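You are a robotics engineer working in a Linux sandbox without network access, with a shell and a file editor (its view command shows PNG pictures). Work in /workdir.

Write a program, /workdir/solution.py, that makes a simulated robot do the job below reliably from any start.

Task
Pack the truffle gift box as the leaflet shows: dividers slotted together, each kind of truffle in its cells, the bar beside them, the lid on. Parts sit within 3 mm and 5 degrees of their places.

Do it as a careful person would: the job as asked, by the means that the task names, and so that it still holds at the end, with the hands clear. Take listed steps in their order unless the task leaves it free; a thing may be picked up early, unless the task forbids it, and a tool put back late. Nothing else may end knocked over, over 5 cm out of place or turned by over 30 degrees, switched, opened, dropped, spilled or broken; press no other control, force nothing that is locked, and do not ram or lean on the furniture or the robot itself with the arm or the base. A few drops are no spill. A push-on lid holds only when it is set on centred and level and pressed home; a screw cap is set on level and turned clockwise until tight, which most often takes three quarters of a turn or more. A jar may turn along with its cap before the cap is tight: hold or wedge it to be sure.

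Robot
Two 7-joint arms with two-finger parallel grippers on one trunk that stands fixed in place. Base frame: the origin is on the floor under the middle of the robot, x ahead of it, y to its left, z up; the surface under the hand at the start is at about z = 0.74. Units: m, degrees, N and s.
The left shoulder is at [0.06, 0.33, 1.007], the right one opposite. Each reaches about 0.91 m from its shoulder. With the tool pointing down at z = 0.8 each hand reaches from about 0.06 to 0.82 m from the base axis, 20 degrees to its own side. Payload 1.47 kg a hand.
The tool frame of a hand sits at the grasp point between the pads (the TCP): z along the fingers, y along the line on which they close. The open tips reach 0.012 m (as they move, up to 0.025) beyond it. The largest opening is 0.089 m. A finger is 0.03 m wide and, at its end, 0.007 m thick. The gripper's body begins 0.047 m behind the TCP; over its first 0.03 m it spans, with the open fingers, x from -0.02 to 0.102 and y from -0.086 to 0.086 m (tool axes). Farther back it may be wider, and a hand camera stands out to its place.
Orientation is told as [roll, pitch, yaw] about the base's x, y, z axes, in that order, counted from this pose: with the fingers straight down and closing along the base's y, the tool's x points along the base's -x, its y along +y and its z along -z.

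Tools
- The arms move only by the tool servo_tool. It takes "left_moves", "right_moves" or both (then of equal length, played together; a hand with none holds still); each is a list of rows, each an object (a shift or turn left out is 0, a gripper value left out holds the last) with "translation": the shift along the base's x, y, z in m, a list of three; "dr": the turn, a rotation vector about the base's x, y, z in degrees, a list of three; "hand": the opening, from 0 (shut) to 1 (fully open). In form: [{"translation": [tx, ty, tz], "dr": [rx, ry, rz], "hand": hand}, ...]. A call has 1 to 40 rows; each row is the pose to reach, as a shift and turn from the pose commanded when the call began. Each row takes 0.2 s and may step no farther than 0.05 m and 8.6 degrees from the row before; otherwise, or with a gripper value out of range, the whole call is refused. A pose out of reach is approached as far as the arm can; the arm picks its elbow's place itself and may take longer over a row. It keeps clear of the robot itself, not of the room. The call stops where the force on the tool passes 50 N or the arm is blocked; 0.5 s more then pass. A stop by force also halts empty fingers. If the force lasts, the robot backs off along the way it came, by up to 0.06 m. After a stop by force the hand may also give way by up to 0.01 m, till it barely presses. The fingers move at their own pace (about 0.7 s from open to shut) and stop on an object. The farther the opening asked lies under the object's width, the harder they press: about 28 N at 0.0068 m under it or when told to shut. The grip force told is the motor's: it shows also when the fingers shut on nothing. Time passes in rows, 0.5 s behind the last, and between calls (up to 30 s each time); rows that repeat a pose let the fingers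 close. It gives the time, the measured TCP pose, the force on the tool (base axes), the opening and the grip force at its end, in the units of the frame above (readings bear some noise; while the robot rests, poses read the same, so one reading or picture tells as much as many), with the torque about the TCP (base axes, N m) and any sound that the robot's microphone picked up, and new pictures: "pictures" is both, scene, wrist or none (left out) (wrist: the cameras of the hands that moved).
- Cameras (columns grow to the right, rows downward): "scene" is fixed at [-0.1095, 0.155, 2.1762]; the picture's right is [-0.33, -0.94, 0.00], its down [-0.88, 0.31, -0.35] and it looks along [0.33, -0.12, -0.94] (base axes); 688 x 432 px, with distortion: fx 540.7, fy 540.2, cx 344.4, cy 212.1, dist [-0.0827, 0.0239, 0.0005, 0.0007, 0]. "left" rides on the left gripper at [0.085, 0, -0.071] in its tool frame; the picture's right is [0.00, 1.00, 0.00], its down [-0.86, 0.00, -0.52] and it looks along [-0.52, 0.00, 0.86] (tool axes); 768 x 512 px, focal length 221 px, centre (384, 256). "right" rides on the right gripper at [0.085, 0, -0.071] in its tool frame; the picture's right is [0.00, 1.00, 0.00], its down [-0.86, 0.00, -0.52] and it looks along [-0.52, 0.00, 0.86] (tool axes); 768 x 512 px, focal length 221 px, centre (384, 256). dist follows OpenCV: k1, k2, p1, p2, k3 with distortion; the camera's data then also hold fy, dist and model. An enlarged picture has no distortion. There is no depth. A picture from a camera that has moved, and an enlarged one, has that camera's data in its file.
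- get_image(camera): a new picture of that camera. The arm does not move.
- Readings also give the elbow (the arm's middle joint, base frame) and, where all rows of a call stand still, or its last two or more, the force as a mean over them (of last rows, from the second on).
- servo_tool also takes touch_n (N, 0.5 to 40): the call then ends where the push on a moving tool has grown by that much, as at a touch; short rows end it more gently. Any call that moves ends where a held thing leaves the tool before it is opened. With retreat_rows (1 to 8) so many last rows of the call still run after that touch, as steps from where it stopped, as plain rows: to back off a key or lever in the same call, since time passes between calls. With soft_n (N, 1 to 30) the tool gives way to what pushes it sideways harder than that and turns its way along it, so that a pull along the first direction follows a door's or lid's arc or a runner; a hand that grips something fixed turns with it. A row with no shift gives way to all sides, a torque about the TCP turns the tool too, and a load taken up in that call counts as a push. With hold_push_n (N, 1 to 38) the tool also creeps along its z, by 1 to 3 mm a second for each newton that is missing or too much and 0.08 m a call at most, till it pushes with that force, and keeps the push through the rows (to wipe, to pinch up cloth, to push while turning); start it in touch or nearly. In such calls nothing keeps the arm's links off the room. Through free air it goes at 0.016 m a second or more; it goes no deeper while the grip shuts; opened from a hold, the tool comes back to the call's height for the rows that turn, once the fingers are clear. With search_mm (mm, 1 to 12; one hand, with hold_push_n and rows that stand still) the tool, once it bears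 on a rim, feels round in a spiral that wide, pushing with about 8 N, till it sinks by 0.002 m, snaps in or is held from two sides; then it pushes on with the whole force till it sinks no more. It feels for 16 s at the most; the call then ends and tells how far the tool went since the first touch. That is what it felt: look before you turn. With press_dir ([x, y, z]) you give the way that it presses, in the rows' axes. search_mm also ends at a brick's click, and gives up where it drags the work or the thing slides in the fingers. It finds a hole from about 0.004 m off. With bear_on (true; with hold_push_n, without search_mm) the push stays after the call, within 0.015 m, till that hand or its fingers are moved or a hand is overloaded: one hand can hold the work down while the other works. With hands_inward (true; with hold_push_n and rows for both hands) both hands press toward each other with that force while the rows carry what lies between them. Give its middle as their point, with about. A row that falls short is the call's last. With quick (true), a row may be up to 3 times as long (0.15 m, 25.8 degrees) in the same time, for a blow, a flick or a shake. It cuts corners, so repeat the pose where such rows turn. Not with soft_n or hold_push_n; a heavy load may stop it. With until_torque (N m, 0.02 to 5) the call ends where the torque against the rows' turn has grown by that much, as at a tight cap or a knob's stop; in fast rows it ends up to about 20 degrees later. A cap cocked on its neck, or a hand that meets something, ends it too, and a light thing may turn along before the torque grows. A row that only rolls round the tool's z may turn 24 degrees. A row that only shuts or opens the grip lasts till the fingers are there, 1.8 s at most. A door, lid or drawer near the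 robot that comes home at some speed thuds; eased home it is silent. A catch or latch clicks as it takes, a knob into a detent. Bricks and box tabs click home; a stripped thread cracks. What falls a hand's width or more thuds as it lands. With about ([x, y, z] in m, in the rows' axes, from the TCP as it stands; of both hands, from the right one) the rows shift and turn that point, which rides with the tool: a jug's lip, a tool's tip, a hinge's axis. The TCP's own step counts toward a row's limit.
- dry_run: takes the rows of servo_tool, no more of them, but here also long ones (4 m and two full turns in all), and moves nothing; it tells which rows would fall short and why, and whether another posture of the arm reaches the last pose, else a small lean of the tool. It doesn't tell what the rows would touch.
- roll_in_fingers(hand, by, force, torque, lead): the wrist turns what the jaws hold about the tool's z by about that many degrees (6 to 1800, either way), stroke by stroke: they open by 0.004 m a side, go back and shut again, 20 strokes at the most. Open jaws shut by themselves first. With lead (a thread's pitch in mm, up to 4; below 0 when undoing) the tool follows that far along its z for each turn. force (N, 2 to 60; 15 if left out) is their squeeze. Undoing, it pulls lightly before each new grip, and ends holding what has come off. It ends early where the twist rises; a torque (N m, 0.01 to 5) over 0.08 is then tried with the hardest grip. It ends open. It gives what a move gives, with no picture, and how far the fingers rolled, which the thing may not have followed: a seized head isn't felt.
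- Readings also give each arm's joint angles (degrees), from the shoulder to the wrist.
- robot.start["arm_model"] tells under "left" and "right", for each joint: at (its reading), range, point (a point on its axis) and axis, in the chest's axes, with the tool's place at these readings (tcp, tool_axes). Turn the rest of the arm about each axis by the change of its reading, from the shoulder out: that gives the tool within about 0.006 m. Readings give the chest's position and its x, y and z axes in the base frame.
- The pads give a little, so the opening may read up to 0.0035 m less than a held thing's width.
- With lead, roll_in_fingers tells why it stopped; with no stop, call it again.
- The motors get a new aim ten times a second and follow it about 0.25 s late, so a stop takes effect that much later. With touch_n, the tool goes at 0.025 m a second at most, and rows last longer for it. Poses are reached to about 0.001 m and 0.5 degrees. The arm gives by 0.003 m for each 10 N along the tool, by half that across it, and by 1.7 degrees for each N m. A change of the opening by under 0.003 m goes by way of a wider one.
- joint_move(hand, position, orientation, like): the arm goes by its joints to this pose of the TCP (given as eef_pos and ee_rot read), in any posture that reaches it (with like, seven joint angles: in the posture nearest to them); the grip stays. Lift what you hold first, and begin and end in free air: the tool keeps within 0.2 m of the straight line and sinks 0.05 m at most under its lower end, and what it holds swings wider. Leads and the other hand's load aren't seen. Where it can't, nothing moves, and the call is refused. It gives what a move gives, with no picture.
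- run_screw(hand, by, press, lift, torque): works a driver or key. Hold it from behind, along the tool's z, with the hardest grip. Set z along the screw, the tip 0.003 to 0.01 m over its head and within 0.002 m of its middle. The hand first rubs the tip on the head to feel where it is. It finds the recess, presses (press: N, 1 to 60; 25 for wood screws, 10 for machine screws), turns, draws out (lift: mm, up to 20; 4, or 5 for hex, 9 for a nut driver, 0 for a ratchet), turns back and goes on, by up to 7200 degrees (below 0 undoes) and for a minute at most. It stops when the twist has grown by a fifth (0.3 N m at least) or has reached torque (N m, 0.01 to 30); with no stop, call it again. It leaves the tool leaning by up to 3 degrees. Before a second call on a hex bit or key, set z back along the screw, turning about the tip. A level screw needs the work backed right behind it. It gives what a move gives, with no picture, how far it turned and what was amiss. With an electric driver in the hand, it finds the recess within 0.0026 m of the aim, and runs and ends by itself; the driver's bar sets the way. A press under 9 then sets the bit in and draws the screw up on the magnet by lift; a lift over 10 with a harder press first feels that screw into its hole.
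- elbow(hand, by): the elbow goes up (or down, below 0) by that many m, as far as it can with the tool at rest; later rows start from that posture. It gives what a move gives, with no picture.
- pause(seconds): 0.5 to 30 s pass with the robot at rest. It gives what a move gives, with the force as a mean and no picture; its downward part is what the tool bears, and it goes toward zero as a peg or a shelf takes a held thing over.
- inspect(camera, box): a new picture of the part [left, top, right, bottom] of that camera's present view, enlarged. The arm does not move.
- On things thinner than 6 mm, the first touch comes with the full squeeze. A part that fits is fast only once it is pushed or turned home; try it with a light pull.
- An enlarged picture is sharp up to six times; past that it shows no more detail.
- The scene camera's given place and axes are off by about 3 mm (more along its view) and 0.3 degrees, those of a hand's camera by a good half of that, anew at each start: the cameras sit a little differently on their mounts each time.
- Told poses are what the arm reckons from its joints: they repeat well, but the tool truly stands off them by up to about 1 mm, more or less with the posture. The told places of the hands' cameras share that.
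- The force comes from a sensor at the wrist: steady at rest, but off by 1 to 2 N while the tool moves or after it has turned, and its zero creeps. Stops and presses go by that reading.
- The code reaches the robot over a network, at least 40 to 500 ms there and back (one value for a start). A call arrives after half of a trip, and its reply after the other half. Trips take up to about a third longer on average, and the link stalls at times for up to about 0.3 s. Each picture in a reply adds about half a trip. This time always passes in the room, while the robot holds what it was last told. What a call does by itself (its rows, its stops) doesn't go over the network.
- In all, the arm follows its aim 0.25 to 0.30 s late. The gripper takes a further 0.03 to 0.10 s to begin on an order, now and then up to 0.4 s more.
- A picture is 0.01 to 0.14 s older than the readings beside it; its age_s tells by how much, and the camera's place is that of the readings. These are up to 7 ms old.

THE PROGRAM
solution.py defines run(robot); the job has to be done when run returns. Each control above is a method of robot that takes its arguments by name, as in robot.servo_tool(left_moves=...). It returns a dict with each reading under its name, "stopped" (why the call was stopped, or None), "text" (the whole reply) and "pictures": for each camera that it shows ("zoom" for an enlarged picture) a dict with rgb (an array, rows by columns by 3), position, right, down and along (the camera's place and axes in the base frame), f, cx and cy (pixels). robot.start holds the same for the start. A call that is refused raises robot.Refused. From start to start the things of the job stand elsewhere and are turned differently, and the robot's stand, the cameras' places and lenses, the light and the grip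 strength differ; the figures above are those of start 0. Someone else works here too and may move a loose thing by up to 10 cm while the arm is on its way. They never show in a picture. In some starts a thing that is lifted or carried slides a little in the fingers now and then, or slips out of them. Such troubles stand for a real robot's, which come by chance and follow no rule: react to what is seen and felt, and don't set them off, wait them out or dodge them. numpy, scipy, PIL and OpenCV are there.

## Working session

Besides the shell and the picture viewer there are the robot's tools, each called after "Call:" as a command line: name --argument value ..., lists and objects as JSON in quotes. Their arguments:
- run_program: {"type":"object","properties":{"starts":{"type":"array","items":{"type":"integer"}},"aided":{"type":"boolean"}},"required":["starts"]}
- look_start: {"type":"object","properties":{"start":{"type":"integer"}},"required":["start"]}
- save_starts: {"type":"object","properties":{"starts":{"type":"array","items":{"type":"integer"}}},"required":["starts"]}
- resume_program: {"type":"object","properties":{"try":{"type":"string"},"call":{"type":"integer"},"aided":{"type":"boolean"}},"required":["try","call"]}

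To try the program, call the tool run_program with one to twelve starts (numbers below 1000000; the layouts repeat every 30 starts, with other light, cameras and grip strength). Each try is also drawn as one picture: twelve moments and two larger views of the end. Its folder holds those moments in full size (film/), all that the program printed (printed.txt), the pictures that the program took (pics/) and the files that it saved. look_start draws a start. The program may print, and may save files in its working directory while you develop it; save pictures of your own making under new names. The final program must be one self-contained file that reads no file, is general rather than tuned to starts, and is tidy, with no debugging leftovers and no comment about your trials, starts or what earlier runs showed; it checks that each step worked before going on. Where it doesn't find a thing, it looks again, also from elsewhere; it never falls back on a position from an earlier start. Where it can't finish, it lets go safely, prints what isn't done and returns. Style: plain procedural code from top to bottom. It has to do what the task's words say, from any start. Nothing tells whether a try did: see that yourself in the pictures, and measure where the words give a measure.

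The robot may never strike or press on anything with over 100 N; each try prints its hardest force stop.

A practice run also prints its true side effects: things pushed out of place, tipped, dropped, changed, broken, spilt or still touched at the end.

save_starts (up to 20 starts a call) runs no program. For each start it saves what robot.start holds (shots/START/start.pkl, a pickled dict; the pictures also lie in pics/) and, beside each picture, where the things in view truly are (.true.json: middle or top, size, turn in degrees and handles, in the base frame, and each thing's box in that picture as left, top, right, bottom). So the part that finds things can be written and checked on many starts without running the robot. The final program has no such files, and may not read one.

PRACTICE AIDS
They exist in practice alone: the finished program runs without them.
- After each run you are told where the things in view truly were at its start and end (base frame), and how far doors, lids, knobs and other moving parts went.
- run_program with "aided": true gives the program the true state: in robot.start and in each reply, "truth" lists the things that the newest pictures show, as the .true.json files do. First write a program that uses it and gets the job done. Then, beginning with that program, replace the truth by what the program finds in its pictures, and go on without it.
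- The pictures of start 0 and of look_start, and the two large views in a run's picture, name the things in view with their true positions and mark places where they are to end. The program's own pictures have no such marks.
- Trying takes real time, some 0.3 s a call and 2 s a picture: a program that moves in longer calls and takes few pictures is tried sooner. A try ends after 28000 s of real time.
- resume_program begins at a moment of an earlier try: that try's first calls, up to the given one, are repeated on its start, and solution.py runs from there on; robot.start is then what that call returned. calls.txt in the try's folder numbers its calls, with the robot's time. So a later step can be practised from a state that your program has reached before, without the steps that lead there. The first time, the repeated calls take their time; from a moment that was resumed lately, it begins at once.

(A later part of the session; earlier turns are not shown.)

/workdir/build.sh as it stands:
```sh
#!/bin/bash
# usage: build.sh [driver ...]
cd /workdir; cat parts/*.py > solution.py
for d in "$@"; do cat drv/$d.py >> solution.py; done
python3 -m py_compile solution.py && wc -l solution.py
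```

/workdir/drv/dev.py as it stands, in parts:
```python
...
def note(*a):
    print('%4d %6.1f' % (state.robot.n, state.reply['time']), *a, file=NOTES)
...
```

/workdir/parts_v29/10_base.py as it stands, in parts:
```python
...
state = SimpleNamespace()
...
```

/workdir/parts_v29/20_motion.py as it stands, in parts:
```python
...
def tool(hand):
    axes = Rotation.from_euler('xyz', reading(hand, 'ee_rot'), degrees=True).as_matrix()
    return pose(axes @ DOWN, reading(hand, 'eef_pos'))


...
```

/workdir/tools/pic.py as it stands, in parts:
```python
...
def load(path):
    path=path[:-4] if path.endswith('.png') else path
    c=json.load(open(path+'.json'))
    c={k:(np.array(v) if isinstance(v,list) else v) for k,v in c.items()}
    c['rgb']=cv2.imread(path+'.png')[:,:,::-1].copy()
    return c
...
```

```bash
cd /workdir && for r in 045_start105 045_start117; do echo == $r; grep -v -E 'sound|> locate|approach|grasp' runs/$r/notes.txt | sed -n '8,200p' | cut -c1-135; done
```

```text
== 045_start105
  21   24.0   search [0, 1, 2, 3, 4] 0.96 (633.0 -239.0 740.0 | 0.0 0.0 72.0)
  21   24.0     find_things -> True
  21   24.0 > calibrate right j [29, 30, 16, 46, -9, 105, -139]
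  36   57.1     take_posture -> True [-14.  12.   5.  77.  -1.  92. -99.]
  39   61.2   fit box [5, 6, 7, 8, 9] 0.89 (-0.5 0.3 0.1 | 0.1 -0.1 -2.1)
  39   61.2 > calibrate left j [-18, -24, -4, 115, -2, 89, 68]
  56   83.6   fit box [10, 11, 12, 13, 14] 0.93 (0.8 -0.8 -0.0 | -0.1 0.0 0.1)
  56   83.6 > measure_wall left
  59   88.8 > fit_dividers range(0, 4)
  65  100.3     take_posture -> True [-12.  14.  -3.  74.   1.  92.  75.]
  68  103.0   fit rack [16, 17] 0.96 (0.1 0.3 0.5 | 0.1 -0.1 1.5)
  71  111.1 > put_in left divider <function pick_divid <function traced.<lo <function traced.<lo j [-10, -11, -1, 128, 11, 51, 137]
  74  114.4   fit rack [19] 0.90 (0.7 -1.5 -0.5 | 0.1 0.1 -0.0)
  76  117.9     lower -> -0.0006 F [-0.2 -0.1  0.4] w 0.0139 0.0
  77  119.5     set_fingers -> 0.0028 F [-0.2 -0.1  0.5] w 0.0028 16.9
  78  121.2 > insert_divider left divider
  82  125.4   fit box [20, 21] 0.85 (-1.0 -0.2 -0.4 | -0.1 -0.2 -0.1)
  82  125.4   fit divider [20, 21] 0.85 (-0.5 -0.2 -1.3 | 0.6 -0.1 0.2)
  82  125.4   fit divider [20] 0.89 (-0.0 0.0 0.0 | 0.0 0.0 0.0)
  84  128.7   STOP stopped in row 5 (left hand): the force on the tool changed 
  84  130.2     lower -> 0.0158 F [-0.3  0.3  0. ] w 0.0028 17.1
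  85  130.2   STOP stopped in row 6 (left hand): the force on the tool changed 
  85  132.1     lower -> 0.0057 F [0.  0.4 1.2] w 0.0028 17.8
  86  133.2     set_fingers -> 0.0139 F [-0.2  0.   0. ] w 0.0139 0.0
  89  134.6   fit box [22, 23] 0.81 (-0.0 -0.3 0.3 | 0.1 0.3 -0.5)
  89  134.6   fit divider [22, 23] 0.95 (0.0 0.1 -0.0 | 1.0 0.1 -0.1)
  89  134.6     is_home -> True
  89  134.6 > put_in left divider <function pick_divid <function traced.<lo <function traced.<lo j [11, 4, 17, 140, -2, 37, 29]
  92  140.2   fit rack [24] 0.94 (0.0 0.4 -0.2 | 0.0 -0.0 -0.1)
  94  143.5     lower -> 0.0001 F [0.2 0.1 0. ] w 0.0139 0.1
  95  144.8     set_fingers -> 0.0028 F [-0.2 -0.2  0.6] w 0.0028 16.9
  96  146.9 > insert_divider left divider
 100  151.4   fit box [25, 26] 0.81 (0.3 0.1 -0.2 | 0.0 -0.0 -0.0)
 100  151.4   fit divider [25, 26] 1.00 (-0.5 -0.2 0.5 | 0.4 0.1 0.2)
 100  151.4   fit divider [25] 1.00 (0.0 0.0 -0.0 | 0.0 0.0 0.0)
 102  154.8   STOP stopped in row 8 (left hand): the force on the tool changed 
 102  157.1     lower -> 0.0003 F [ 0.3 -0.1  0.5] w 0.0028 17.1
 103  157.1   STOP stopped in row 3 (left hand): the force on the tool changed 
 103  158.3     lower -> 0.0042 F [-0.2  0.2  1.1] w 0.0028 16.9
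 104  159.5     set_fingers -> 0.0139 F [ 0.1  0.  -0.2] w 0.0139 0.1
 107  160.9   fit box [27, 28] 0.83 (-0.2 0.6 -0.1 | -0.0 -0.0 -0.3)
 107  160.9   fit divider [27, 28] 0.91 (0.0 0.1 -0.1 | 1.1 0.0 -0.2)
 107  160.9     is_home -> True
 107  160.9 > put_in left divider <function pick_divid <function traced.<lo <function traced.<lo j [15, 8, 18, 135, -4, 38, 36]
 110  166.2   fit rack [29] 0.95 (0.1 0.6 -0.5 | 0.0 0.0 -0.1)
 112  169.5     lower -> -0.0006 F [-0.1  0.1 -0.1] w 0.0139 0.0
 113  170.7     set_fingers -> 0.0028 F [-0.2  0.2  0.2] w 0.0028 17.4
 114  172.4 > insert_divider left divider
 118  176.9   fit box [30, 31] 0.85 (0.2 0.3 0.1 | -0.0 -0.0 0.0)
 118  176.9   fit divider [30, 31] 1.00 (-1.2 -0.2 -0.7 | 0.3 -0.0 0.2)
 118  176.9   fit divider [30] 1.00 (0.0 0.0 -0.0 | 0.0 0.0 0.0)
 120  182.6     lower -> 0.0002 F [ 0.3 -0.1  0.3] w 0.0028 17.3
 121  182.6   STOP stopped in row 3 (left hand): the force on the tool changed 
 121  183.7     lower -> 0.0042 F [-0.1  0.3  1.1] w 0.0028 16.8
 122  184.9     set_fingers -> 0.0139 F [-0.1  0.4  0.2] w 0.0139 0.0
 125  186.2   fit box [32, 33] 0.83 (-0.1 0.1 -0.1 | 0.0 0.0 -0.2)
 125  186.2   fit divider [32, 33] 0.94 (-0.0 -0.3 -0.2 | 0.3 0.1 -0.2)
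 125  186.2     is_home -> True
 125  186.2 > put_in left divider <function pick_divid <function traced.<lo <function traced.<lo j [20, 13, 19, 129, -6, 39, 42]
 128  192.5   fit rack [34] 0.95 (-0.2 0.2 -0.3 | 0.1 0.0 -0.1)
 130  196.0     lower -> -0.0001 F [ 0.2 -0.1 -0.1] w 0.0139 0.0
 131  197.3     set_fingers -> 0.0028 F [ 0.3 -0.3  0. ] w 0.0028 17.1
 132  199.1 > insert_divider left divider
 136  204.4   fit box [35, 36] 0.88 (-0.2 0.0 -0.2 | -0.1 0.0 0.0)
 136  204.4   fit divider [35, 36] 0.99 (-0.5 -0.5 0.7 | 0.6 -0.1 0.3)
 136  204.4   fit divider [35] 0.97 (0.1 -0.0 -0.0 | 0.0 0.0 -0.0)
 138  207.7   STOP stopped in row 8 (left hand): the force on the tool changed 
 138  210.1     lower -> 0.0004 F [ 0.5 -0.1  0.2] w 0.0028 17.3
 139  210.1   STOP stopped in row 3 (left hand): the force on the tool changed 
 139  211.3     lower -> 0.0042 F [-0.4  0.4  1. ] w 0.0028 17.2
 140  212.6     set_fingers -> 0.0139 F [0.1 0.  0. ] w 0.0139 0.0
 143  214.0   fit box [37, 38] 0.85 (0.3 0.7 -0.2 | -0.0 -0.0 -0.2)
 143  214.0   fit divider [37, 38] 0.80 (-0.0 0.1 -0.1 | 1.0 0.2 -0.3)
 143  214.0     is_home -> True
 143  214.0 > fit_dividers range(4, 6)
 143  214.0 > put_in left divider <function pick_divid <function traced.<lo <function traced.<lo j [25, 18, 19, 121, -9, 42, 48]
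 146  220.3   fit rack [39] 0.91 (0.1 1.3 -0.6 | -0.2 0.1 -0.3)
 148  223.7     lower -> 0.0001 F [ 0.  -0.1 -0.2] w 0.0139 0.1
 149  224.8     set_fingers -> 0.0028 F [-0.3  0.  -0.2] w 0.0028 17.4
 150  226.6 > insert_divider left divider
 154  230.9   fit box [40, 41] 0.87 (0.4 0.4 0.9 | 0.1 0.1 -0.0)
 154  230.9   fit divider [40, 41] 0.94 (-0.3 -0.1 1.8 | 0.2 -0.1 -0.1)
 154  230.9   fit divider [40] 1.00 (-0.0 -0.0 0.0 | 0.0 0.0 -0.0)
 156  234.5   STOP stopped in row 7 (left hand): the force on the tool changed 
 156  236.5     lower -> 0.0062 F [0.  0.  0.3] w 0.0028 17.3
 157  236.5   STOP stopped in row 4 (left hand): the force on the tool changed 
 157  238.0     lower -> 0.0040 F [-0.3  0.2  0.2] w 0.0028 17.1
 158  239.2     set_fingers -> 0.0139 F [ 0.   0.  -0.5] w 0.0139 0.1
 161  240.5   fit box [42, 43] 0.79 (-0.1 0.1 -0.8 | -0.1 -0.0 -0.1)
 161  240.5   fit divider [42, 43] 0.90 (0.1 0.5 0.8 | -0.2 -0.1 0.0)
 161  240.5     is_home -> True
 161  240.5 > put_in left divider <function pick_divid <function traced.<lo <function traced.<lo j [25, 10, 4, 132, -1, 38, 119]
 164  246.9   fit rack [44] 0.88 (0.1 -0.0 -0.4 | -0.0 0.1 -0.0)
 166  250.3     lower -> -0.0004 F [0.  0.1 0. ] w 0.0139 0.1
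 167  251.5     set_fingers -> 0.0028 F [0.  0.2 0.4] w 0.0028 17.1
 168  253.4 > insert_divider left divider
 172  258.5   fit box [45, 46] 0.81 (-0.1 0.5 0.6 | -0.1 0.0 -0.1)
 172  258.5   fit divider [45, 46] 0.92 (-0.3 0.0 2.3 | 0.3 -0.3 -0.0)
 172  258.5   fit divider [45] 1.00 (-0.0 -0.0 0.0 | 0.0 0.0 -0.0)
 174  262.1   STOP stopped in row 7 (left hand): the force on the tool changed 
 174  264.0     lower -> 0.0076 F [-0.2  0.3  0. ] w 0.0028 17.1
 175  264.0   STOP stopped in row 4 (left hand): the force on the tool changed 
 175  265.4     lower -> 0.0039 F [-0.2  0.4  1.3] w 0.0028 17.1
 176  266.5     set_fingers -> 0.0139 F [0.  0.1 0.1] w 0.0139 0.0
 179  267.9   fit box [47, 48] 0.80 (0.2 0.4 -0.2 | 0.1 0.0 -0.1)
 179  267.9   fit divider [47, 48] 0.92 (0.0 0.1 1.3 | 0.1 -0.2 -0.2)
 179  267.9     is_home -> True
== 045_start117
  21   26.5   search [0, 1, 2, 3, 4] 0.99 (744.0 -236.0 740.0 | 0.0 0.0 128.0)
  21   26.5     find_things -> True
  21   26.5 > calibrate right j [29, 30, 16, 47, -8, 104, -139]
  36   56.0   fit box [5, 6, 7, 8, 9] 0.97 (-1.4 1.7 0.2 | 0.0 -0.1 0.5)
  36   56.0 > calibrate left j [-18, -24, -4, 115, -1, 89, 68]
  53   81.5   fit box [10, 11, 12, 13, 14] 0.96 (-1.2 -0.7 0.1 | -0.1 0.1 0.2)
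  53   81.5 > measure_wall left
  56   87.6 > fit_dividers range(0, 4)
  62   99.8     take_posture -> True [-13.  14.  -3.  74.   1.  92.  74.]
  65  106.2   fit rack [16, 17] 0.97 (1.3 -0.2 0.4 | 0.0 -0.1 -0.8)
  68  113.1 > put_in left divider <function pick_divid <function traced.<lo <function traced.<lo j [-29, 7, 2, 103, 0, 70, -128]
  71  116.0   fit rack [19] 0.88 (-0.6 0.0 0.2 | 0.0 0.1 0.1)
  73  119.9     lower -> 0.0001 F [ 0.   0.  -0.1] w 0.0144 0.0
  74  121.4     set_fingers -> 0.0032 F [-0.1  0.1  0. ] w 0.0032 25.0
  75  123.5 > insert_divider left divider
  79  127.9   fit box [20, 21] 0.79 (1.2 0.1 -0.5 | -0.1 0.2 0.0)
  79  127.9   fit divider [20, 21] 0.96 (0.2 0.3 -1.4 | -0.4 -0.2 -0.2)
  79  127.9   fit divider [20] 0.90 (0.1 -0.0 0.0 | -0.0 -0.0 0.0)
  81  134.0     lower -> 0.0001 F [ 0.2  0.  -0.1] w 0.0028 24.7
  82  135.3     lower -> 0.0033 F [-2.5  0.7  6.6] w 0.0028 25.4
  83  137.1     set_fingers -> 0.0140 F [-0.1  0.1 -0.1] w 0.014 0.0
  86  138.6   fit box [22, 23] 0.86 (-0.1 0.7 0.4 | -0.1 -0.1 0.1)
  86  138.6   fit divider [22, 23] 0.95 (-0.0 0.7 0.1 | 2.6 0.1 0.2)
  86  138.6     is_home -> True
  86  138.6 > put_in left divider <function pick_divid <function traced.<lo <function traced.<lo j [-10, 9, 28, 134, -6, 38, -150]
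  89  144.8   fit rack [24] 0.89 (0.2 -0.0 -0.5 | 0.0 -0.0 -0.0)
  91  148.8     lower -> -0.0000 F [-0.1  0.1  0.1] w 0.014 0.0
  92  150.1     set_fingers -> 0.0028 F [-0.2  0.1  0. ] w 0.0028 24.8
  93  152.0 > insert_divider left divider
  97  156.7   fit box [25, 26] 0.76 (0.8 -0.2 -0.7 | 0.1 -0.0 -0.0)
  97  156.7   fit divider [25, 26] 0.99 (0.2 0.4 -0.0 | -0.2 0.1 -0.2)
  97  156.7   fit divider [25] 1.00 (0.0 -0.1 0.0 | 0.0 0.0 0.1)
  99  160.6   STOP stopped in row 8 (left hand): the force on the tool changed 
  99  163.1     lower -> 0.0007 F [-0.3  0.1  0.6] w 0.0028 24.5
 100  163.1   STOP stopped in row 3 (left hand): the force on the tool changed 
 100  164.6     lower -> 0.0047 F [0.1 0.1 0.8] w 0.0028 25.1
 101  165.9     set_fingers -> 0.0140 F [0. 0. 0.] w 0.014 0.1
 104  167.4   fit box [27, 28] 0.80 (0.4 0.5 0.3 | -0.1 -0.0 0.1)
 104  167.4   fit divider [27, 28] 0.97 (0.0 -0.1 -0.1 | 0.5 0.0 0.1)
 104  167.4     is_home -> True
 104  167.4 > put_in left divider <function pick_divid <function traced.<lo <function traced.<lo j [-7, 15, 31, 128, -11, 40, -141]
 107  173.7   fit rack [29] 0.90 (0.1 0.1 -0.1 | 0.0 -0.0 -0.1)
 109  177.7     lower -> -0.0010 F [0.  0.2 0.1] w 0.014 0.0
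 110  179.0     set_fingers -> 0.0028 F [-0.2  0.1  0.2] w 0.0028 25.2
 111  180.9 > insert_divider left divider
 115  186.4   fit box [30, 31] 0.79 (-0.2 0.1 -0.1 | 0.0 0.1 -0.0)
 115  186.4   fit divider [30, 31] 1.00 (0.4 0.1 0.6 | -0.2 0.2 -0.3)
 115  186.4   fit divider [30] 1.00 (-0.0 -0.1 0.0 | -0.0 0.0 0.1)
 117  190.3   STOP stopped in row 4 (left hand): the force on the tool changed 
 117  191.7     lower -> 0.0226 F [0.3 0.  0.6] w 0.0028 25.0
 122  194.5   fit box [32, 33] 0.81 (0.5 0.5 0.0 | 0.0 -0.0 0.1)
 122  194.5   fit divider [32, 33] 1.00 (0.3 0.0 0.6 | 0.1 0.1 -0.1)
 122  194.5   fit divider [32] 0.94 (-0.0 -0.2 0.0 | 0.0 0.0 0.2)
 126  197.6   fit box [34, 35] 0.82 (0.1 0.1 0.2 | 0.0 0.0 -0.0)
 126  197.6   fit divider [34, 35] 0.99 (0.2 0.5 -0.1 | -0.2 -0.1 -0.1)
 126  197.6   fit divider [34] 1.00 (-0.0 -0.1 0.0 | 0.0 0.0 0.1)
 128  201.5   STOP stopped in row 3 (left hand): the force on the tool changed 
 128  202.7     lower -> 0.0222 F [ 0.  -0.2 -0.2] w 0.0028 24.8
 133  205.5   fit box [36, 37] 0.79 (0.2 0.5 -0.2 | -0.0 -0.0 0.1)
 133  205.5   fit divider [36, 37] 1.00 (-0.3 -0.1 -0.1 | 0.3 0.1 -0.2)
 133  205.5   fit divider [36] 1.00 (-0.0 -0.2 0.0 | 0.0 0.0 0.2)
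 137  208.5   fit box [38, 39] 0.82 (-0.0 -0.2 0.1 | -0.0 0.0 0.0)
 137  208.5   fit divider [38, 39] 1.00 (0.3 0.0 -0.0 | 0.0 -0.0 -0.2)
 137  208.5   fit divider [38] 0.96 (0.0 -0.2 0.0 | 0.0 0.0 0.2)
 139  212.2   STOP stopped in row 8 (left hand): the force on the tool changed 
 139  214.7     lower -> 0.0007 F [0.2 0.2 0.3] w 0.0028 24.5
 140  214.7   STOP stopped in row 3 (left hand): the force on the tool changed 
 140  216.1     lower -> 0.0047 F [0.  0.1 0.3] w 0.0028 24.8
 141  217.4     set_fingers -> 0.0140 F [ 0.   0.  -0.1] w 0.014 0.1
 144  218.9   fit box [40, 41] 0.84 (0.8 0.7 0.1 | -0.1 -0.0 0.2)
 144  218.9   fit divider [40, 41] 0.97 (-0.0 -0.1 -0.1 | 0.6 0.1 0.1)
 144  218.9     is_home -> True
 144  218.9 > put_in left divider <function pick_divid <function traced.<lo <function traced.<lo j [-2, 20, 32, 121, -16, 43, -132]
 147  226.2   fit rack [42] 0.87 (-0.0 -0.0 -0.2 | 0.0 0.0 0.0)
 149  229.9     lower -> -0.0003 F [0.2 0.  0.1] w 0.014 0.1
 150  231.2     set_fingers -> 0.0028 F [0.  0.1 0.2] w 0.0028 24.6
 151  233.4 > insert_divider left divider
 155  239.1   fit box [43, 44] 0.87 (-0.6 -0.0 0.1 | 0.0 0.1 -0.0)
 155  239.1   fit divider [43, 44] 1.00 (0.1 0.1 0.5 | -0.0 0.2 -0.3)
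 155  239.1   fit divider [43] 1.00 (-0.0 -0.2 0.0 | 0.0 0.0 0.2)
 157  243.0   STOP stopped in row 5 (left hand): the force on the tool changed 
 157  244.7     lower -> 0.0148 F [-0.2  0.1 -0.2] w 0.0028 25.1
 158  244.7   STOP stopped in row 6 (left hand): the force on the tool changed 
 158  246.5     lower -> 0.0045 F [0.1 0.2 0.7] w 0.0028 24.9
 159  247.8     set_fingers -> 0.0140 F [0. 0. 0.] w 0.014 0.1
 162  249.4   fit box [45, 46] 0.89 (0.8 0.0 0.1 | 0.0 -0.0 0.2)
 162  249.4   fit divider [45, 46] 0.91 (-0.0 -0.0 0.1 | -0.9 0.0 0.0)
 162  249.4     is_home -> True
 162  249.4 > fit_dividers range(4, 6)
 162  249.4 > put_in left divider <function pick_divid <function traced.<lo <function traced.<lo j [2, 26, 34, 114, -20, 46, -125]
 165  265.2   fit rack [47] 0.87 (-0.6 -0.2 -0.8 | -0.2 -0.0 0.1)
 167  269.1     lower -> -0.0004 F [-0.1  0.2 -0.1] w 0.014 0.0
 168  270.4     set_fingers -> 0.0028 F [-0.1  0.   0.1] w 0.0028 25.3
 169  272.6 > insert_divider left divider
 173  277.4   fit box [48, 49] 0.75 (-0.2 0.3 -0.8 | 0.1 0.0 -0.1)
 173  277.4   fit divider [48, 49] 0.98 (1.3 0.0 1.1 | -0.2 0.2 -0.2)
 173  277.4   fit divider [48] 0.96 (-0.0 0.0 0.0 | -0.0 -0.0 -0.0)
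 175  281.2   STOP stopped in row 8 (left hand): the force on the tool changed 
 175  283.6     lower -> 0.0013 F [-0.3 -0.1  0.4] w 0.0028 24.9
 176  283.6   STOP stopped in row 3 (left hand): the force on the tool changed 
 176  285.0     lower -> 0.0048 F [-0.2  0.1  0.4] w 0.0032 25.0
 177  286.3     set_fingers -> 0.0140 F [-0.1  0.   0. ] w 0.014 0.0
 180  287.8   fit box [50, 51] 0.84 (0.4 0.6 0.4 | -0.0 -0.0 -0.0)
 180  287.8   fit divider [50, 51] 0.95 (0.1 0.3 0.3 | -1.0 0.1 0.1)
 180  287.8     is_home -> True
 180  287.8 > put_in left divider <function pick_divid <function traced.<lo <function traced.<lo j [7, 20, 19, 119, -10, 43, -51]
 183  319.4   fit rack [52] 0.90 (-0.2 0.1 0.7 | -0.0 0.0 0.0)
 185  322.9     lower -> -0.0001 F [-0.1  0.   0. ] w 0.014 0.1
 186  324.2     set_fingers -> 0.0036 F [0.2 0.1 0.9] w 0.0036 24.9
 187  326.3 > insert_divider left divider
 191  331.6   fit box [53, 54] 0.72 (0.5 0.9 -1.1 | -0.1 0.0 -0.0)
 191  331.6   fit divider [53, 54] 0.98 (1.0 0.1 0.5 | -0.2 0.2 -0.1)
 191  331.6   fit divider [53] 0.97 (-0.0 -0.0 0.0 | -0.0 -0.0 0.0)
 193  335.5   STOP stopped in row 8 (left hand): the force on the tool changed 
 193  337.9     lower -> 0.0012 F [0.1 0.  0.6] w 0.0028 25.2
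 194  337.9   STOP stopped in row 3 (left hand): the force on the tool changed 
 194  339.2     lower -> 0.0049 F [ 0.  -0.1 -0.1] w 0.0028 24.9
 195  340.6     set_fingers -> 0.0140 F [0.1 0.  0.1] w 0.014 0.2
 198  342.1   fit box [55, 56] 0.76 (0.6 1.7 0.6 | 0.0 0.0 -0.3)
 198  342.1   fit divider [55, 56] 0.91 (0.4 -0.1 1.2 | -0.3 0.1 0.1)
 198  342.1     is_home -> True
```

```bash
cd /workdir && python3 - <<'E'
import cv2,numpy as np
def sheet(run,ids,name):
    ims=[]
    for i in ids:
        im=cv2.imread(f'runs/{run}/pics/{i:03d}_zoom.png'); im=cv2.resize(im,(768,512)); cv2.putText(im,str(i),(5,25),0,0.8,(0,255,255),2); ims.append(im)
    cv2.imwrite(name,np.vstack([np.hstack(ims[k:k+2]) for k in range(0,len(ims),2)]))
sheet('044_start105',[200,201,213,214,289,290],'view/a.png')
sheet('044_start117',[259,260,264,271,272,279,280,284,291,294],'view/b.png')
E
cat runs/044_start105/pics/200_zoom.json | head -c 900
```

```text
{"position": [0.4678, 0.1784, 0.8859], "right": [0.9999, -0.0151, 0.0054], "down": [-0.0157, -0.8553, 0.5179], "along": [-0.0032, -0.5179, -0.8554], "f": 297.3, "cx": 514.7, "cy": 253.3, "age_s": 0.13}
```

View /workdir/view/a.png

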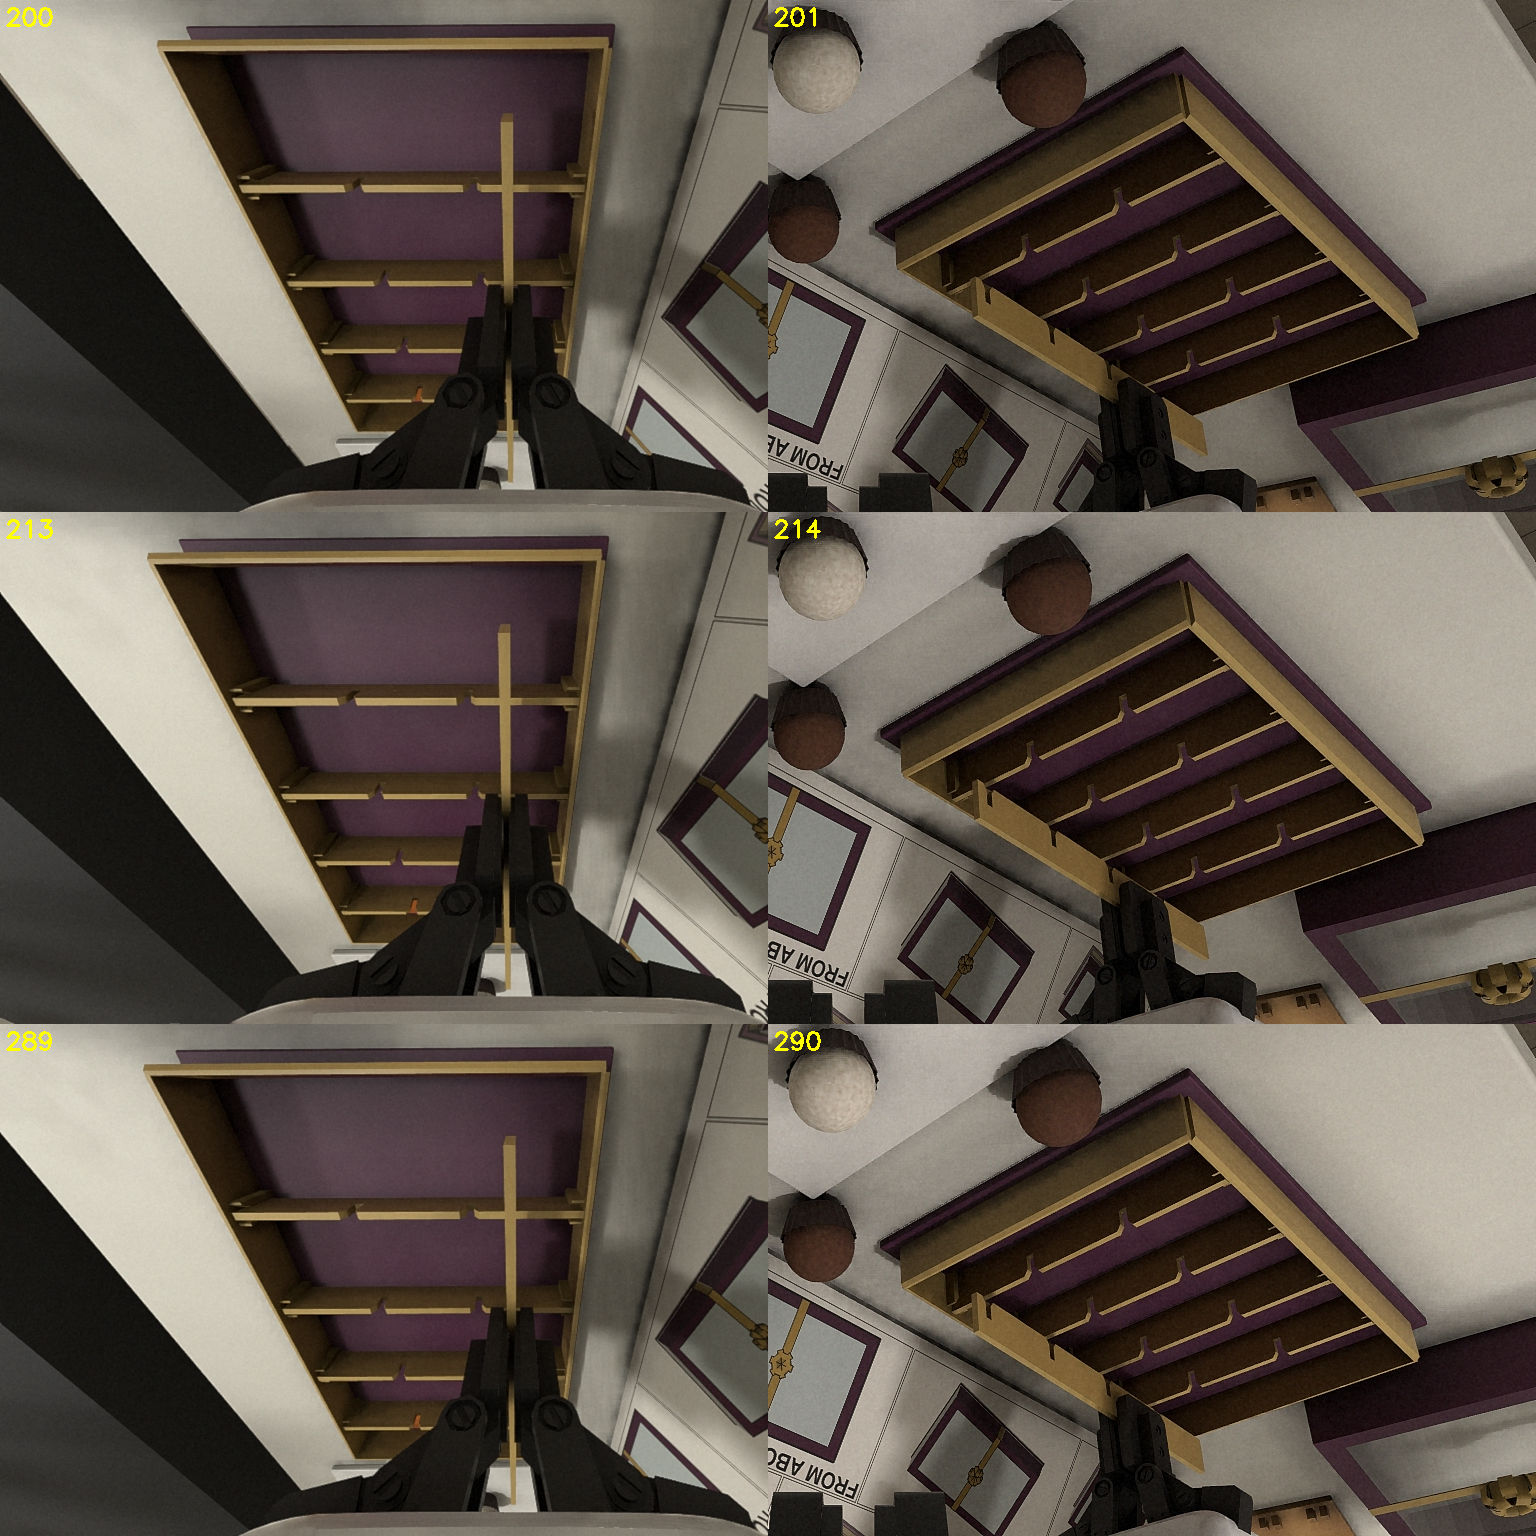

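```bash
cd /workdir && cat > solution.py <<'E'
import numpy as np
def show(tag, r):
    print(tag, r['left_eef_pos'], r['left_ee_rot'], 'F', r['left_wrist_force'], 'T', r['left_ft_torque'], (r['stopped'] or '')[:30])
def run(robot):
    show('start', robot.start)
    r = robot.inspect(camera='left', box=[190, 150, 580, 410]); 
    print([(t['name'][:5], t['centre'], t['yaw'], t.get('tilt')) for t in r['truth'] if 'div' in t['name'] or 'box' in t['name']])
    robot.inspect(camera='right', box=[280, 80, 580, 280])
    for k in range(9):
        r = robot.servo_tool(left_moves=[{'translation': [0, 0, -0.002]}] * 4)
        show(k, r)
        if r['left_wrist_force'][2] > 14: break
    r = robot.inspect(camera='left', box=[190, 150, 580, 410]); 
    print([(t['name'][:5], t['centre'], t['yaw'], t.get('tilt')) for t in r['truth'] if 'div' in t['name'] or 'box' in t['name']])
    robot.inspect(camera='right', box=[280, 80, 580, 280])
E
```

```text
(no output)
```

Call:
resume_program --try "044_start105" --call 175 --aided true

```text
start 105: the program ran to its end; ended at 257 s after 8 calls; force stops 0; side effects: gb long0 is still touched; picture: runs/046_start105/film.png
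truly, at the start (base frame, m): gift box middle [0.424, 0.073, 0.753], turned -90.0 degrees; short card divider middle [0.512, 0.435, 0.755], turned -102.0 degrees; short card divider middle [0.544, 0.428, 0.755], turned -102.0 degrees; short card divider middle [0.576, 0.421, 0.755], turned -102.0 degrees; short card divider middle [0.608, 0.414, 0.755], turned -102.0 degrees; long card divider middle [0.64, 0.406, 0.755], turned -102.0 degrees; long card divider middle [0.673, 0.399, 0.755], turned -102.0 degrees; cocoa truffle middle [0.341, -0.139, 0.762], turned -90.0 degrees; cocoa truffle middle [0.384, -0.089, 0.759], turned 87.0 degrees; cocoa truffle middle [0.514, -0.09, 0.759], turned 71.0 degrees; coconut truffle middle [0.341, -0.203, 0.762], turned -90.0 degrees; coconut truffle middle [0.405, -0.203, 0.762], turned -90.0 degrees; coconut truffle middle [0.436, -0.157, 0.762], turned 0.0 degrees; pistachio truffle middle [0.341, -0.267, 0.762], turned -90.0 degrees; pistachio truffle middle [0.405, -0.267, 0.762], turned -90.0 degrees; pistachio truffle middle [0.524, -0.253, 0.756], turned 30.0 degrees
truly, at the end (base frame, m): gift box middle [0.427, 0.071, 0.753], turned -90.0 degrees; short card divider middle [0.428, 0.137, 0.755], turned 180.0 degrees; short card divider middle [0.428, 0.088, 0.755], turned 180.0 degrees; short card divider middle [0.427, 0.039, 0.755], turned 179.0 degrees; short card divider middle [0.427, -0.009, 0.755], turned 179.0 degrees; long card divider middle [0.455, 0.082, 0.764], turned -91.0 degrees; long card divider middle [0.677, 0.397, 0.755], turned -103.0 degrees; cocoa truffle middle [0.341, -0.139, 0.762], turned -90.0 degrees; cocoa truffle middle [0.384, -0.089, 0.759], turned 87.0 degrees; cocoa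 truffle middle [0.514, -0.09, 0.759], turned 71.0 degrees; coconut truffle middle [0.341, -0.203, 0.762], turned -90.0 degrees; coconut truffle middle [0.405, -0.203, 0.762], turned -90.0 degrees; coconut truffle middle [0.436, -0.157, 0.762], turned 0.0 degrees; pistachio truffle middle [0.341, -0.267, 0.762], turned -90.0 degrees; pistachio truffle middle [0.405, -0.267, 0.762], turned -90.0 degrees; pistachio truffle middle [0.524, -0.253, 0.756], turned 30.0 degrees
start [0.4547, 0.1088, 0.7875] [0.2, 0.0, -90.8] F [0.0, 0.0, 0.7] T [0.02, 0.0, 0.01] stopped in row 6 (left hand): 
[('gift ', [0.426, 0.071, 0.753], -90.0, 0), ('short', [0.427, 0.138, 0.755], 179.0, 0), ('short', [0.427, 0.089, 0.755], 179.0, 0), ('short', [0.427, 0.04, 0.755], 179.0, 0), ('short', [0.426, -0.009, 0.755], 179.0, 0), ('long ', [0.454, 0.083, 0.765], -91.0, 0), ('long ', [0.677, 0.397, 0.755], -103.0, 0)]
0 [0.4549, 0.1086, 0.7874] [0.3, 0.0, -90.9] F [-1.1, 0.4, 4.2] T [0.1, 0.0, -0.03] 
1 [0.4551, 0.1085, 0.7873] [0.4, -0.1, -90.9] F [-1.8, 0.6, 7.7] T [0.07, 0.0, -0.04] 
2 [0.4556, 0.1086, 0.7871] [0.4, -0.1, -91.0] F [-3.2, 1.8, 12.0] T [0.05, 0.07, -0.08] 
3 [0.456, 0.1083, 0.787] [0.5, -0.1, -91.0] F [-4.8, 2.8, 16.3] T [0.08, 0.12, -0.11] 
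[('gift ', [0.427, 0.071, 0.753], -90.0, 0), ('short', [0.428, 0.137, 0.755], 180.0, 1), ('short', [0.428, 0.088, 0.755], 180.0, 1), ('short', [0.427, 0.039, 0.755], 179.0, 0), ('short', [0.427, -0.009, 0.755], 179.0, 0), ('long ', [0.455, 0.082, 0.764], -91.0, 0), ('long ', [0.677, 0.397, 0.755], -103.0, 0)]
```

```bash
cd /workdir && cat tools/moves.py | head -30; python3 - <<'E'
import pickle,glob,numpy as np
np.set_printoptions(suppress=True,precision=1,linewidth=200)
for d in sorted(glob.glob('runs/045*')+glob.glob('runs/042*')):
    fs=sorted(glob.glob(d+'/state_*.pkl'),key=lambda f:int(f.split('_')[-1][:-4]))
    row=[]
    for f in fs:
        s=pickle.load(open(f,'rb')); n=int(f.split('_')[-1][:-4])
        h='left' if n<200 else 'right'
        if 75<n<400: row.append('%d%s:%s'%(n,h[0],(1000*(np.array(s['reply'][h+'_eef_pos'])-s['aim'][h][:3,3])).round(1)))
    print(d[5:],' '.join(row[:11]))
E
```

```text
# usage: moves.py RUN word  (prints the logged true places of things whose name holds the word, when they change)
import sys,pickle,glob,numpy as np
L=pickle.load(open(glob.glob(f'/workdir/runs/{sys.argv[1]}*/log.pkl')[0],'rb'))
seen=[]
for i,e in enumerate(L):
    for t in (e['truth'] or []):
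        if sys.argv[2] in t['name']:
            c=np.array(t['centre'])
            if not any(n==t['name'] and np.linalg.norm(c-p)<0.0015 for n,p in seen):
                seen.append((t['name'],c)); print(i,e['call'],t['name'],c,{k:v for k,v in t.items() if k not in('name','centre','box','size')})
042_start64 86l:[ 0.1 -0.2 -0.2] 104l:[ 0.3 -0.4 -0.6] 122l:[ 0.8 -0.5 -0.3] 140l:[ 1.5 -1.3 -0.5] 158l:[ 0.6 -1.3 -0.3] 168l:[1.5 2.2 1.9] 245r:[0.7 0.6 0. ] 299r:[-0.5 -0.2 -0.3] 326r:[-0.3 -0.1  0.3] 353r:[ 0.2 -0.1 -0.1] 380r:[-0.7 -0.3  0. ]
042_start78 86l:[ 0.8 -0.8  0.2] 104l:[ 1.3 -1.1  0.1] 144l:[ 1.4 -0.4 -0.2] 184l:[ 1.7 -0.5 -0.4] 202r:[0.1 0.1 0.3] 220r:[0.2 0.1 0.3] 252r:[-0.   0.2  0.1] 300r:[ 0.5 -0.3  0.1] 327r:[ 0.6 -0.   0.2] 354r:[ 0.2 -0.3  0.5] 381r:[ 0.1 -0.3  0. ]
042_start80 83l:[-0.3  0.  -0.3] 104l:[ 0.9 -0.5  0.2] 122l:[ 0.8 -0.1 -0.3] 140l:[ 0.6 -0.5 -0.1] 158l:[ 0.9 -0.6  0.2] 176l:[ 1.8 -0.5 -0. ] 209r:[0.  0.  0.3] 238r:[-0.  -0.1  0.4] 265r:[ 0.2 -0.3  0.1] 298r:[-0.3 -0.   0. ] 327r:[ 0.4 -0.3 -0.7]
042_start81 83l:[ 1.2 -0.2 -0.2] 112l:[ 0.7 -0.5 -0.3] 130l:[0. 0. 0.] 148l:[ 1.2 -0.5  0.4] 166l:[ 1.  -1.4 -0.4] 188l:[ 0.9 -0.4 -0.1] 221r:[-0.3  0.3  0.3] 350r:[-0.3 -0.1 -0.4]
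042_start82 83l:[ 0.3  0.5 -0.1] 101l:[ 0.7 -0.  -0.1] 119l:[0. 0. 0.] 137l:[0. 0. 0.] 155l:[-0.6  0.1 -3.7] 173l:[0.  0.  0.5] 205r:[ 0.1 -0.1  0. ] 263r:[-0.2  0.1 -1.3] 330r:[ 0.7 -0.2  0.2] 357r:[0.2 0.4 0.4] 384r:[0.1 0.5 0.4]
042_start83 86l:[ 0.1 -0.1  0.3] 126l:[ 0.4 -0.5 -0.1] 155l:[ 0.4 -0.3 -0.2] 195l:[ 1.1 -0.4  0.2] 213r:[ 0.5 -0.   0.3] 231r:[ 0.5 -0.   0.3] 272r:[0.3 0.1 0.1] 310r:[ 0.4 -0.1  0.6] 337r:[ 0.3 -0.1  0.2] 364r:[ 0.3 -0.2  0.2]
042_start85 86l:[-0.3 -0.4  0.5] 104l:[ 0.2 -0.9 -0.3] 122l:[-0.2 -0.4 -0.3] 140l:[ 0.2 -1.  -0.4] 161l:[-0.2 -0.5 -0.5] 179l:[ 0.8 -0.9  0.1] 217r:[0.6 0.4 0.5] 244r:[-0.2 -0.3  0.3] 271r:[-0.5 -0.3 -0.2] 298r:[ 0.8 -0.3 -0.6] 344r:[-0.   0.1  0.3]
042_start86 86l:[ 1.2 -0.6 -0.1] 104l:[ 1.1 -0.9 -0.1] 188l:[ 1.7 -1.2  0.3] 228r:[ 0.3  0.1 -0. ] 246r:[ 0.3  0.1 -0. ] 264r:[ 0.3  0.1 -0. ] 299r:[-0.2 -0.2  0.1] 325r:[-0.3 -0.6 -0.5] 351r:[-0.4 -0.3 -0.5] 377r:[-0.7 -0.5  0. ]
042_start88 86l:[-0.   0.3 -0.2] 104l:[ 0.7 -0.4  0.1] 122l:[ 1.1 -0.6 -0.1] 140l:[ 1.1 -0.3  0.4] 158l:[ 1.1 -0.5  0.1] 176l:[ 1.1 -1.2  0.2] 213r:[0.1 0.1 0.3] 239r:[0.4 0.1 0.3] 265r:[ 0.   0.5 -0. ] 310r:[ 0.5 -0.   0.4] 355r:[ 0.6 -0.2  0.3]
042_start89 86l:[ 0.2 -0.5  0.3] 104l:[ 0.4 -0.2 -0.4] 122l:[ 1.  -0.4 -0.2] 140l:[ 0.9 -0.3 -0.5] 158l:[ 1.5 -0.8  0.1] 176l:[ 1.3 -0.7 -0.1] 205r:[-0.7  0.8  0.6] 232r:[ 0.5  0.  -0.3] 278r:[-0.  -0.2 -0.1] 305r:[0.3 0.2 0.2] 343r:[ 0.1 -0.5  0.5]
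045_start105 89l:[ 0.4 -0.3 -0.2] 107l:[ 1.1  0.2 -0.7] 125l:[ 0.9  0.  -0.4] 143l:[ 0.9  0.3 -0.5] 161l:[ 1.  -0.5  0.1]
045_start117 86l:[-0.   0.   0.1] 104l:[ 0.7 -0.6  0.1] 144l:[ 0.8 -0.3 -0.2] 162l:[0.2 0.  0.1] 180l:[ 1.7 -0.6  0.1]
```

```bash
cd /workdir && cat > drv/resid.py <<'E'
_servo2 = servo
def servo(hand, poses, *a, **k):
    a0 = state.aim[hand].copy()
    ok = _servo2(hand, poses, *a, **k)
    now, aim = tool(hand), state.aim[hand]
    f = lambda v: '[' + ' '.join('%.1f' % x for x in v) + ']'
    note('      R', hand[0], 'go', f(1000 * (poses[-1] - a0)[:3, 3]), 'rows', len(poses), 'res', f(1000 * (now - aim)[:3, 3]), f(Rotation.from_matrix(now[:3, :3] @ aim[:3, :3].T).as_rotvec(degrees=True)), 'STOP' if state.reply['stopped'] else '', k.get('touch_n', ''))
    return ok
E
./build.sh dev resid e17
```

```text
2123 solution.py
```

Call:
run_program --starts '[86]' --aided true

```text
start 86: the program ran to its end; ended at 356 s after 264 calls; force stops 0; side effects: none; picture: runs/047_start86/film.png
truly, at the start (base frame, m): gift box middle [0.476, 0.082, 0.753], turned -86.0 degrees; short card divider middle [0.567, 0.448, 0.755], turned -107.0 degrees; short card divider middle [0.599, 0.438, 0.755], turned -107.0 degrees; short card divider middle [0.63, 0.428, 0.755], turned -107.0 degrees; short card divider middle [0.662, 0.419, 0.755], turned -107.0 degrees; long card divider middle [0.693, 0.408, 0.755], turned -107.0 degrees; long card divider middle [0.725, 0.398, 0.755], turned -107.0 degrees; cocoa truffle middle [0.41, -0.127, 0.762], turned -93.0 degrees; cocoa truffle middle [0.469, -0.122, 0.762], turned 57.0 degrees; cocoa truffle middle [0.536, -0.114, 0.762], turned 10.0 degrees; coconut truffle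 middle [0.328, -0.175, 0.756], turned -83.0 degrees; coconut truffle middle [0.466, -0.209, 0.762], turned 89.0 degrees; coconut truffle middle [0.535, -0.197, 0.762], turned -93.0 degrees; pistachio truffle middle [0.324, -0.232, 0.756], turned -135.0 degrees; pistachio truffle middle [0.457, -0.264, 0.762], turned 164.0 degrees; pistachio truffle middle [0.548, -0.257, 0.762], turned -89.0 degrees
truly, at the end (base frame, m): gift box middle [0.482, 0.08, 0.753], turned -85.0 degrees; short card divider middle [0.477, 0.146, 0.755], turned -175.0 degrees; short card divider middle [0.48, 0.098, 0.755], turned -175.0 degrees; short card divider middle [0.484, 0.049, 0.755], turned -175.0 degrees; short card divider middle [0.488, 0.0, 0.755], turned -175.0 degrees; long card divider middle [0.506, 0.094, 0.755], turned -85.0 degrees; long card divider middle [0.456, 0.09, 0.755], turned -85.0 degrees; cocoa truffle middle [0.41, -0.127, 0.762], turned -93.0 degrees; cocoa truffle middle [0.469, -0.122, 0.762], turned 57.0 degrees; cocoa truffle middle [0.536, -0.114, 0.762], turned 10.0 degrees; coconut truffle middle [0.328, -0.175, 0.756], turned -83.0 degrees; coconut truffle middle [0.466, -0.209, 0.762], turned 89.0 degrees; coconut truffle middle [0.535, -0.197, 0.762], turned -93.0 degrees; pistachio truffle middle [0.324, -0.232, 0.756], turned -135.0 degrees; pistachio truffle middle [0.457, -0.264, 0.762], turned 164.0 degrees; pistachio truffle middle [0.548, -0.257, 0.762], turned -89.0 degrees
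dividers in
```

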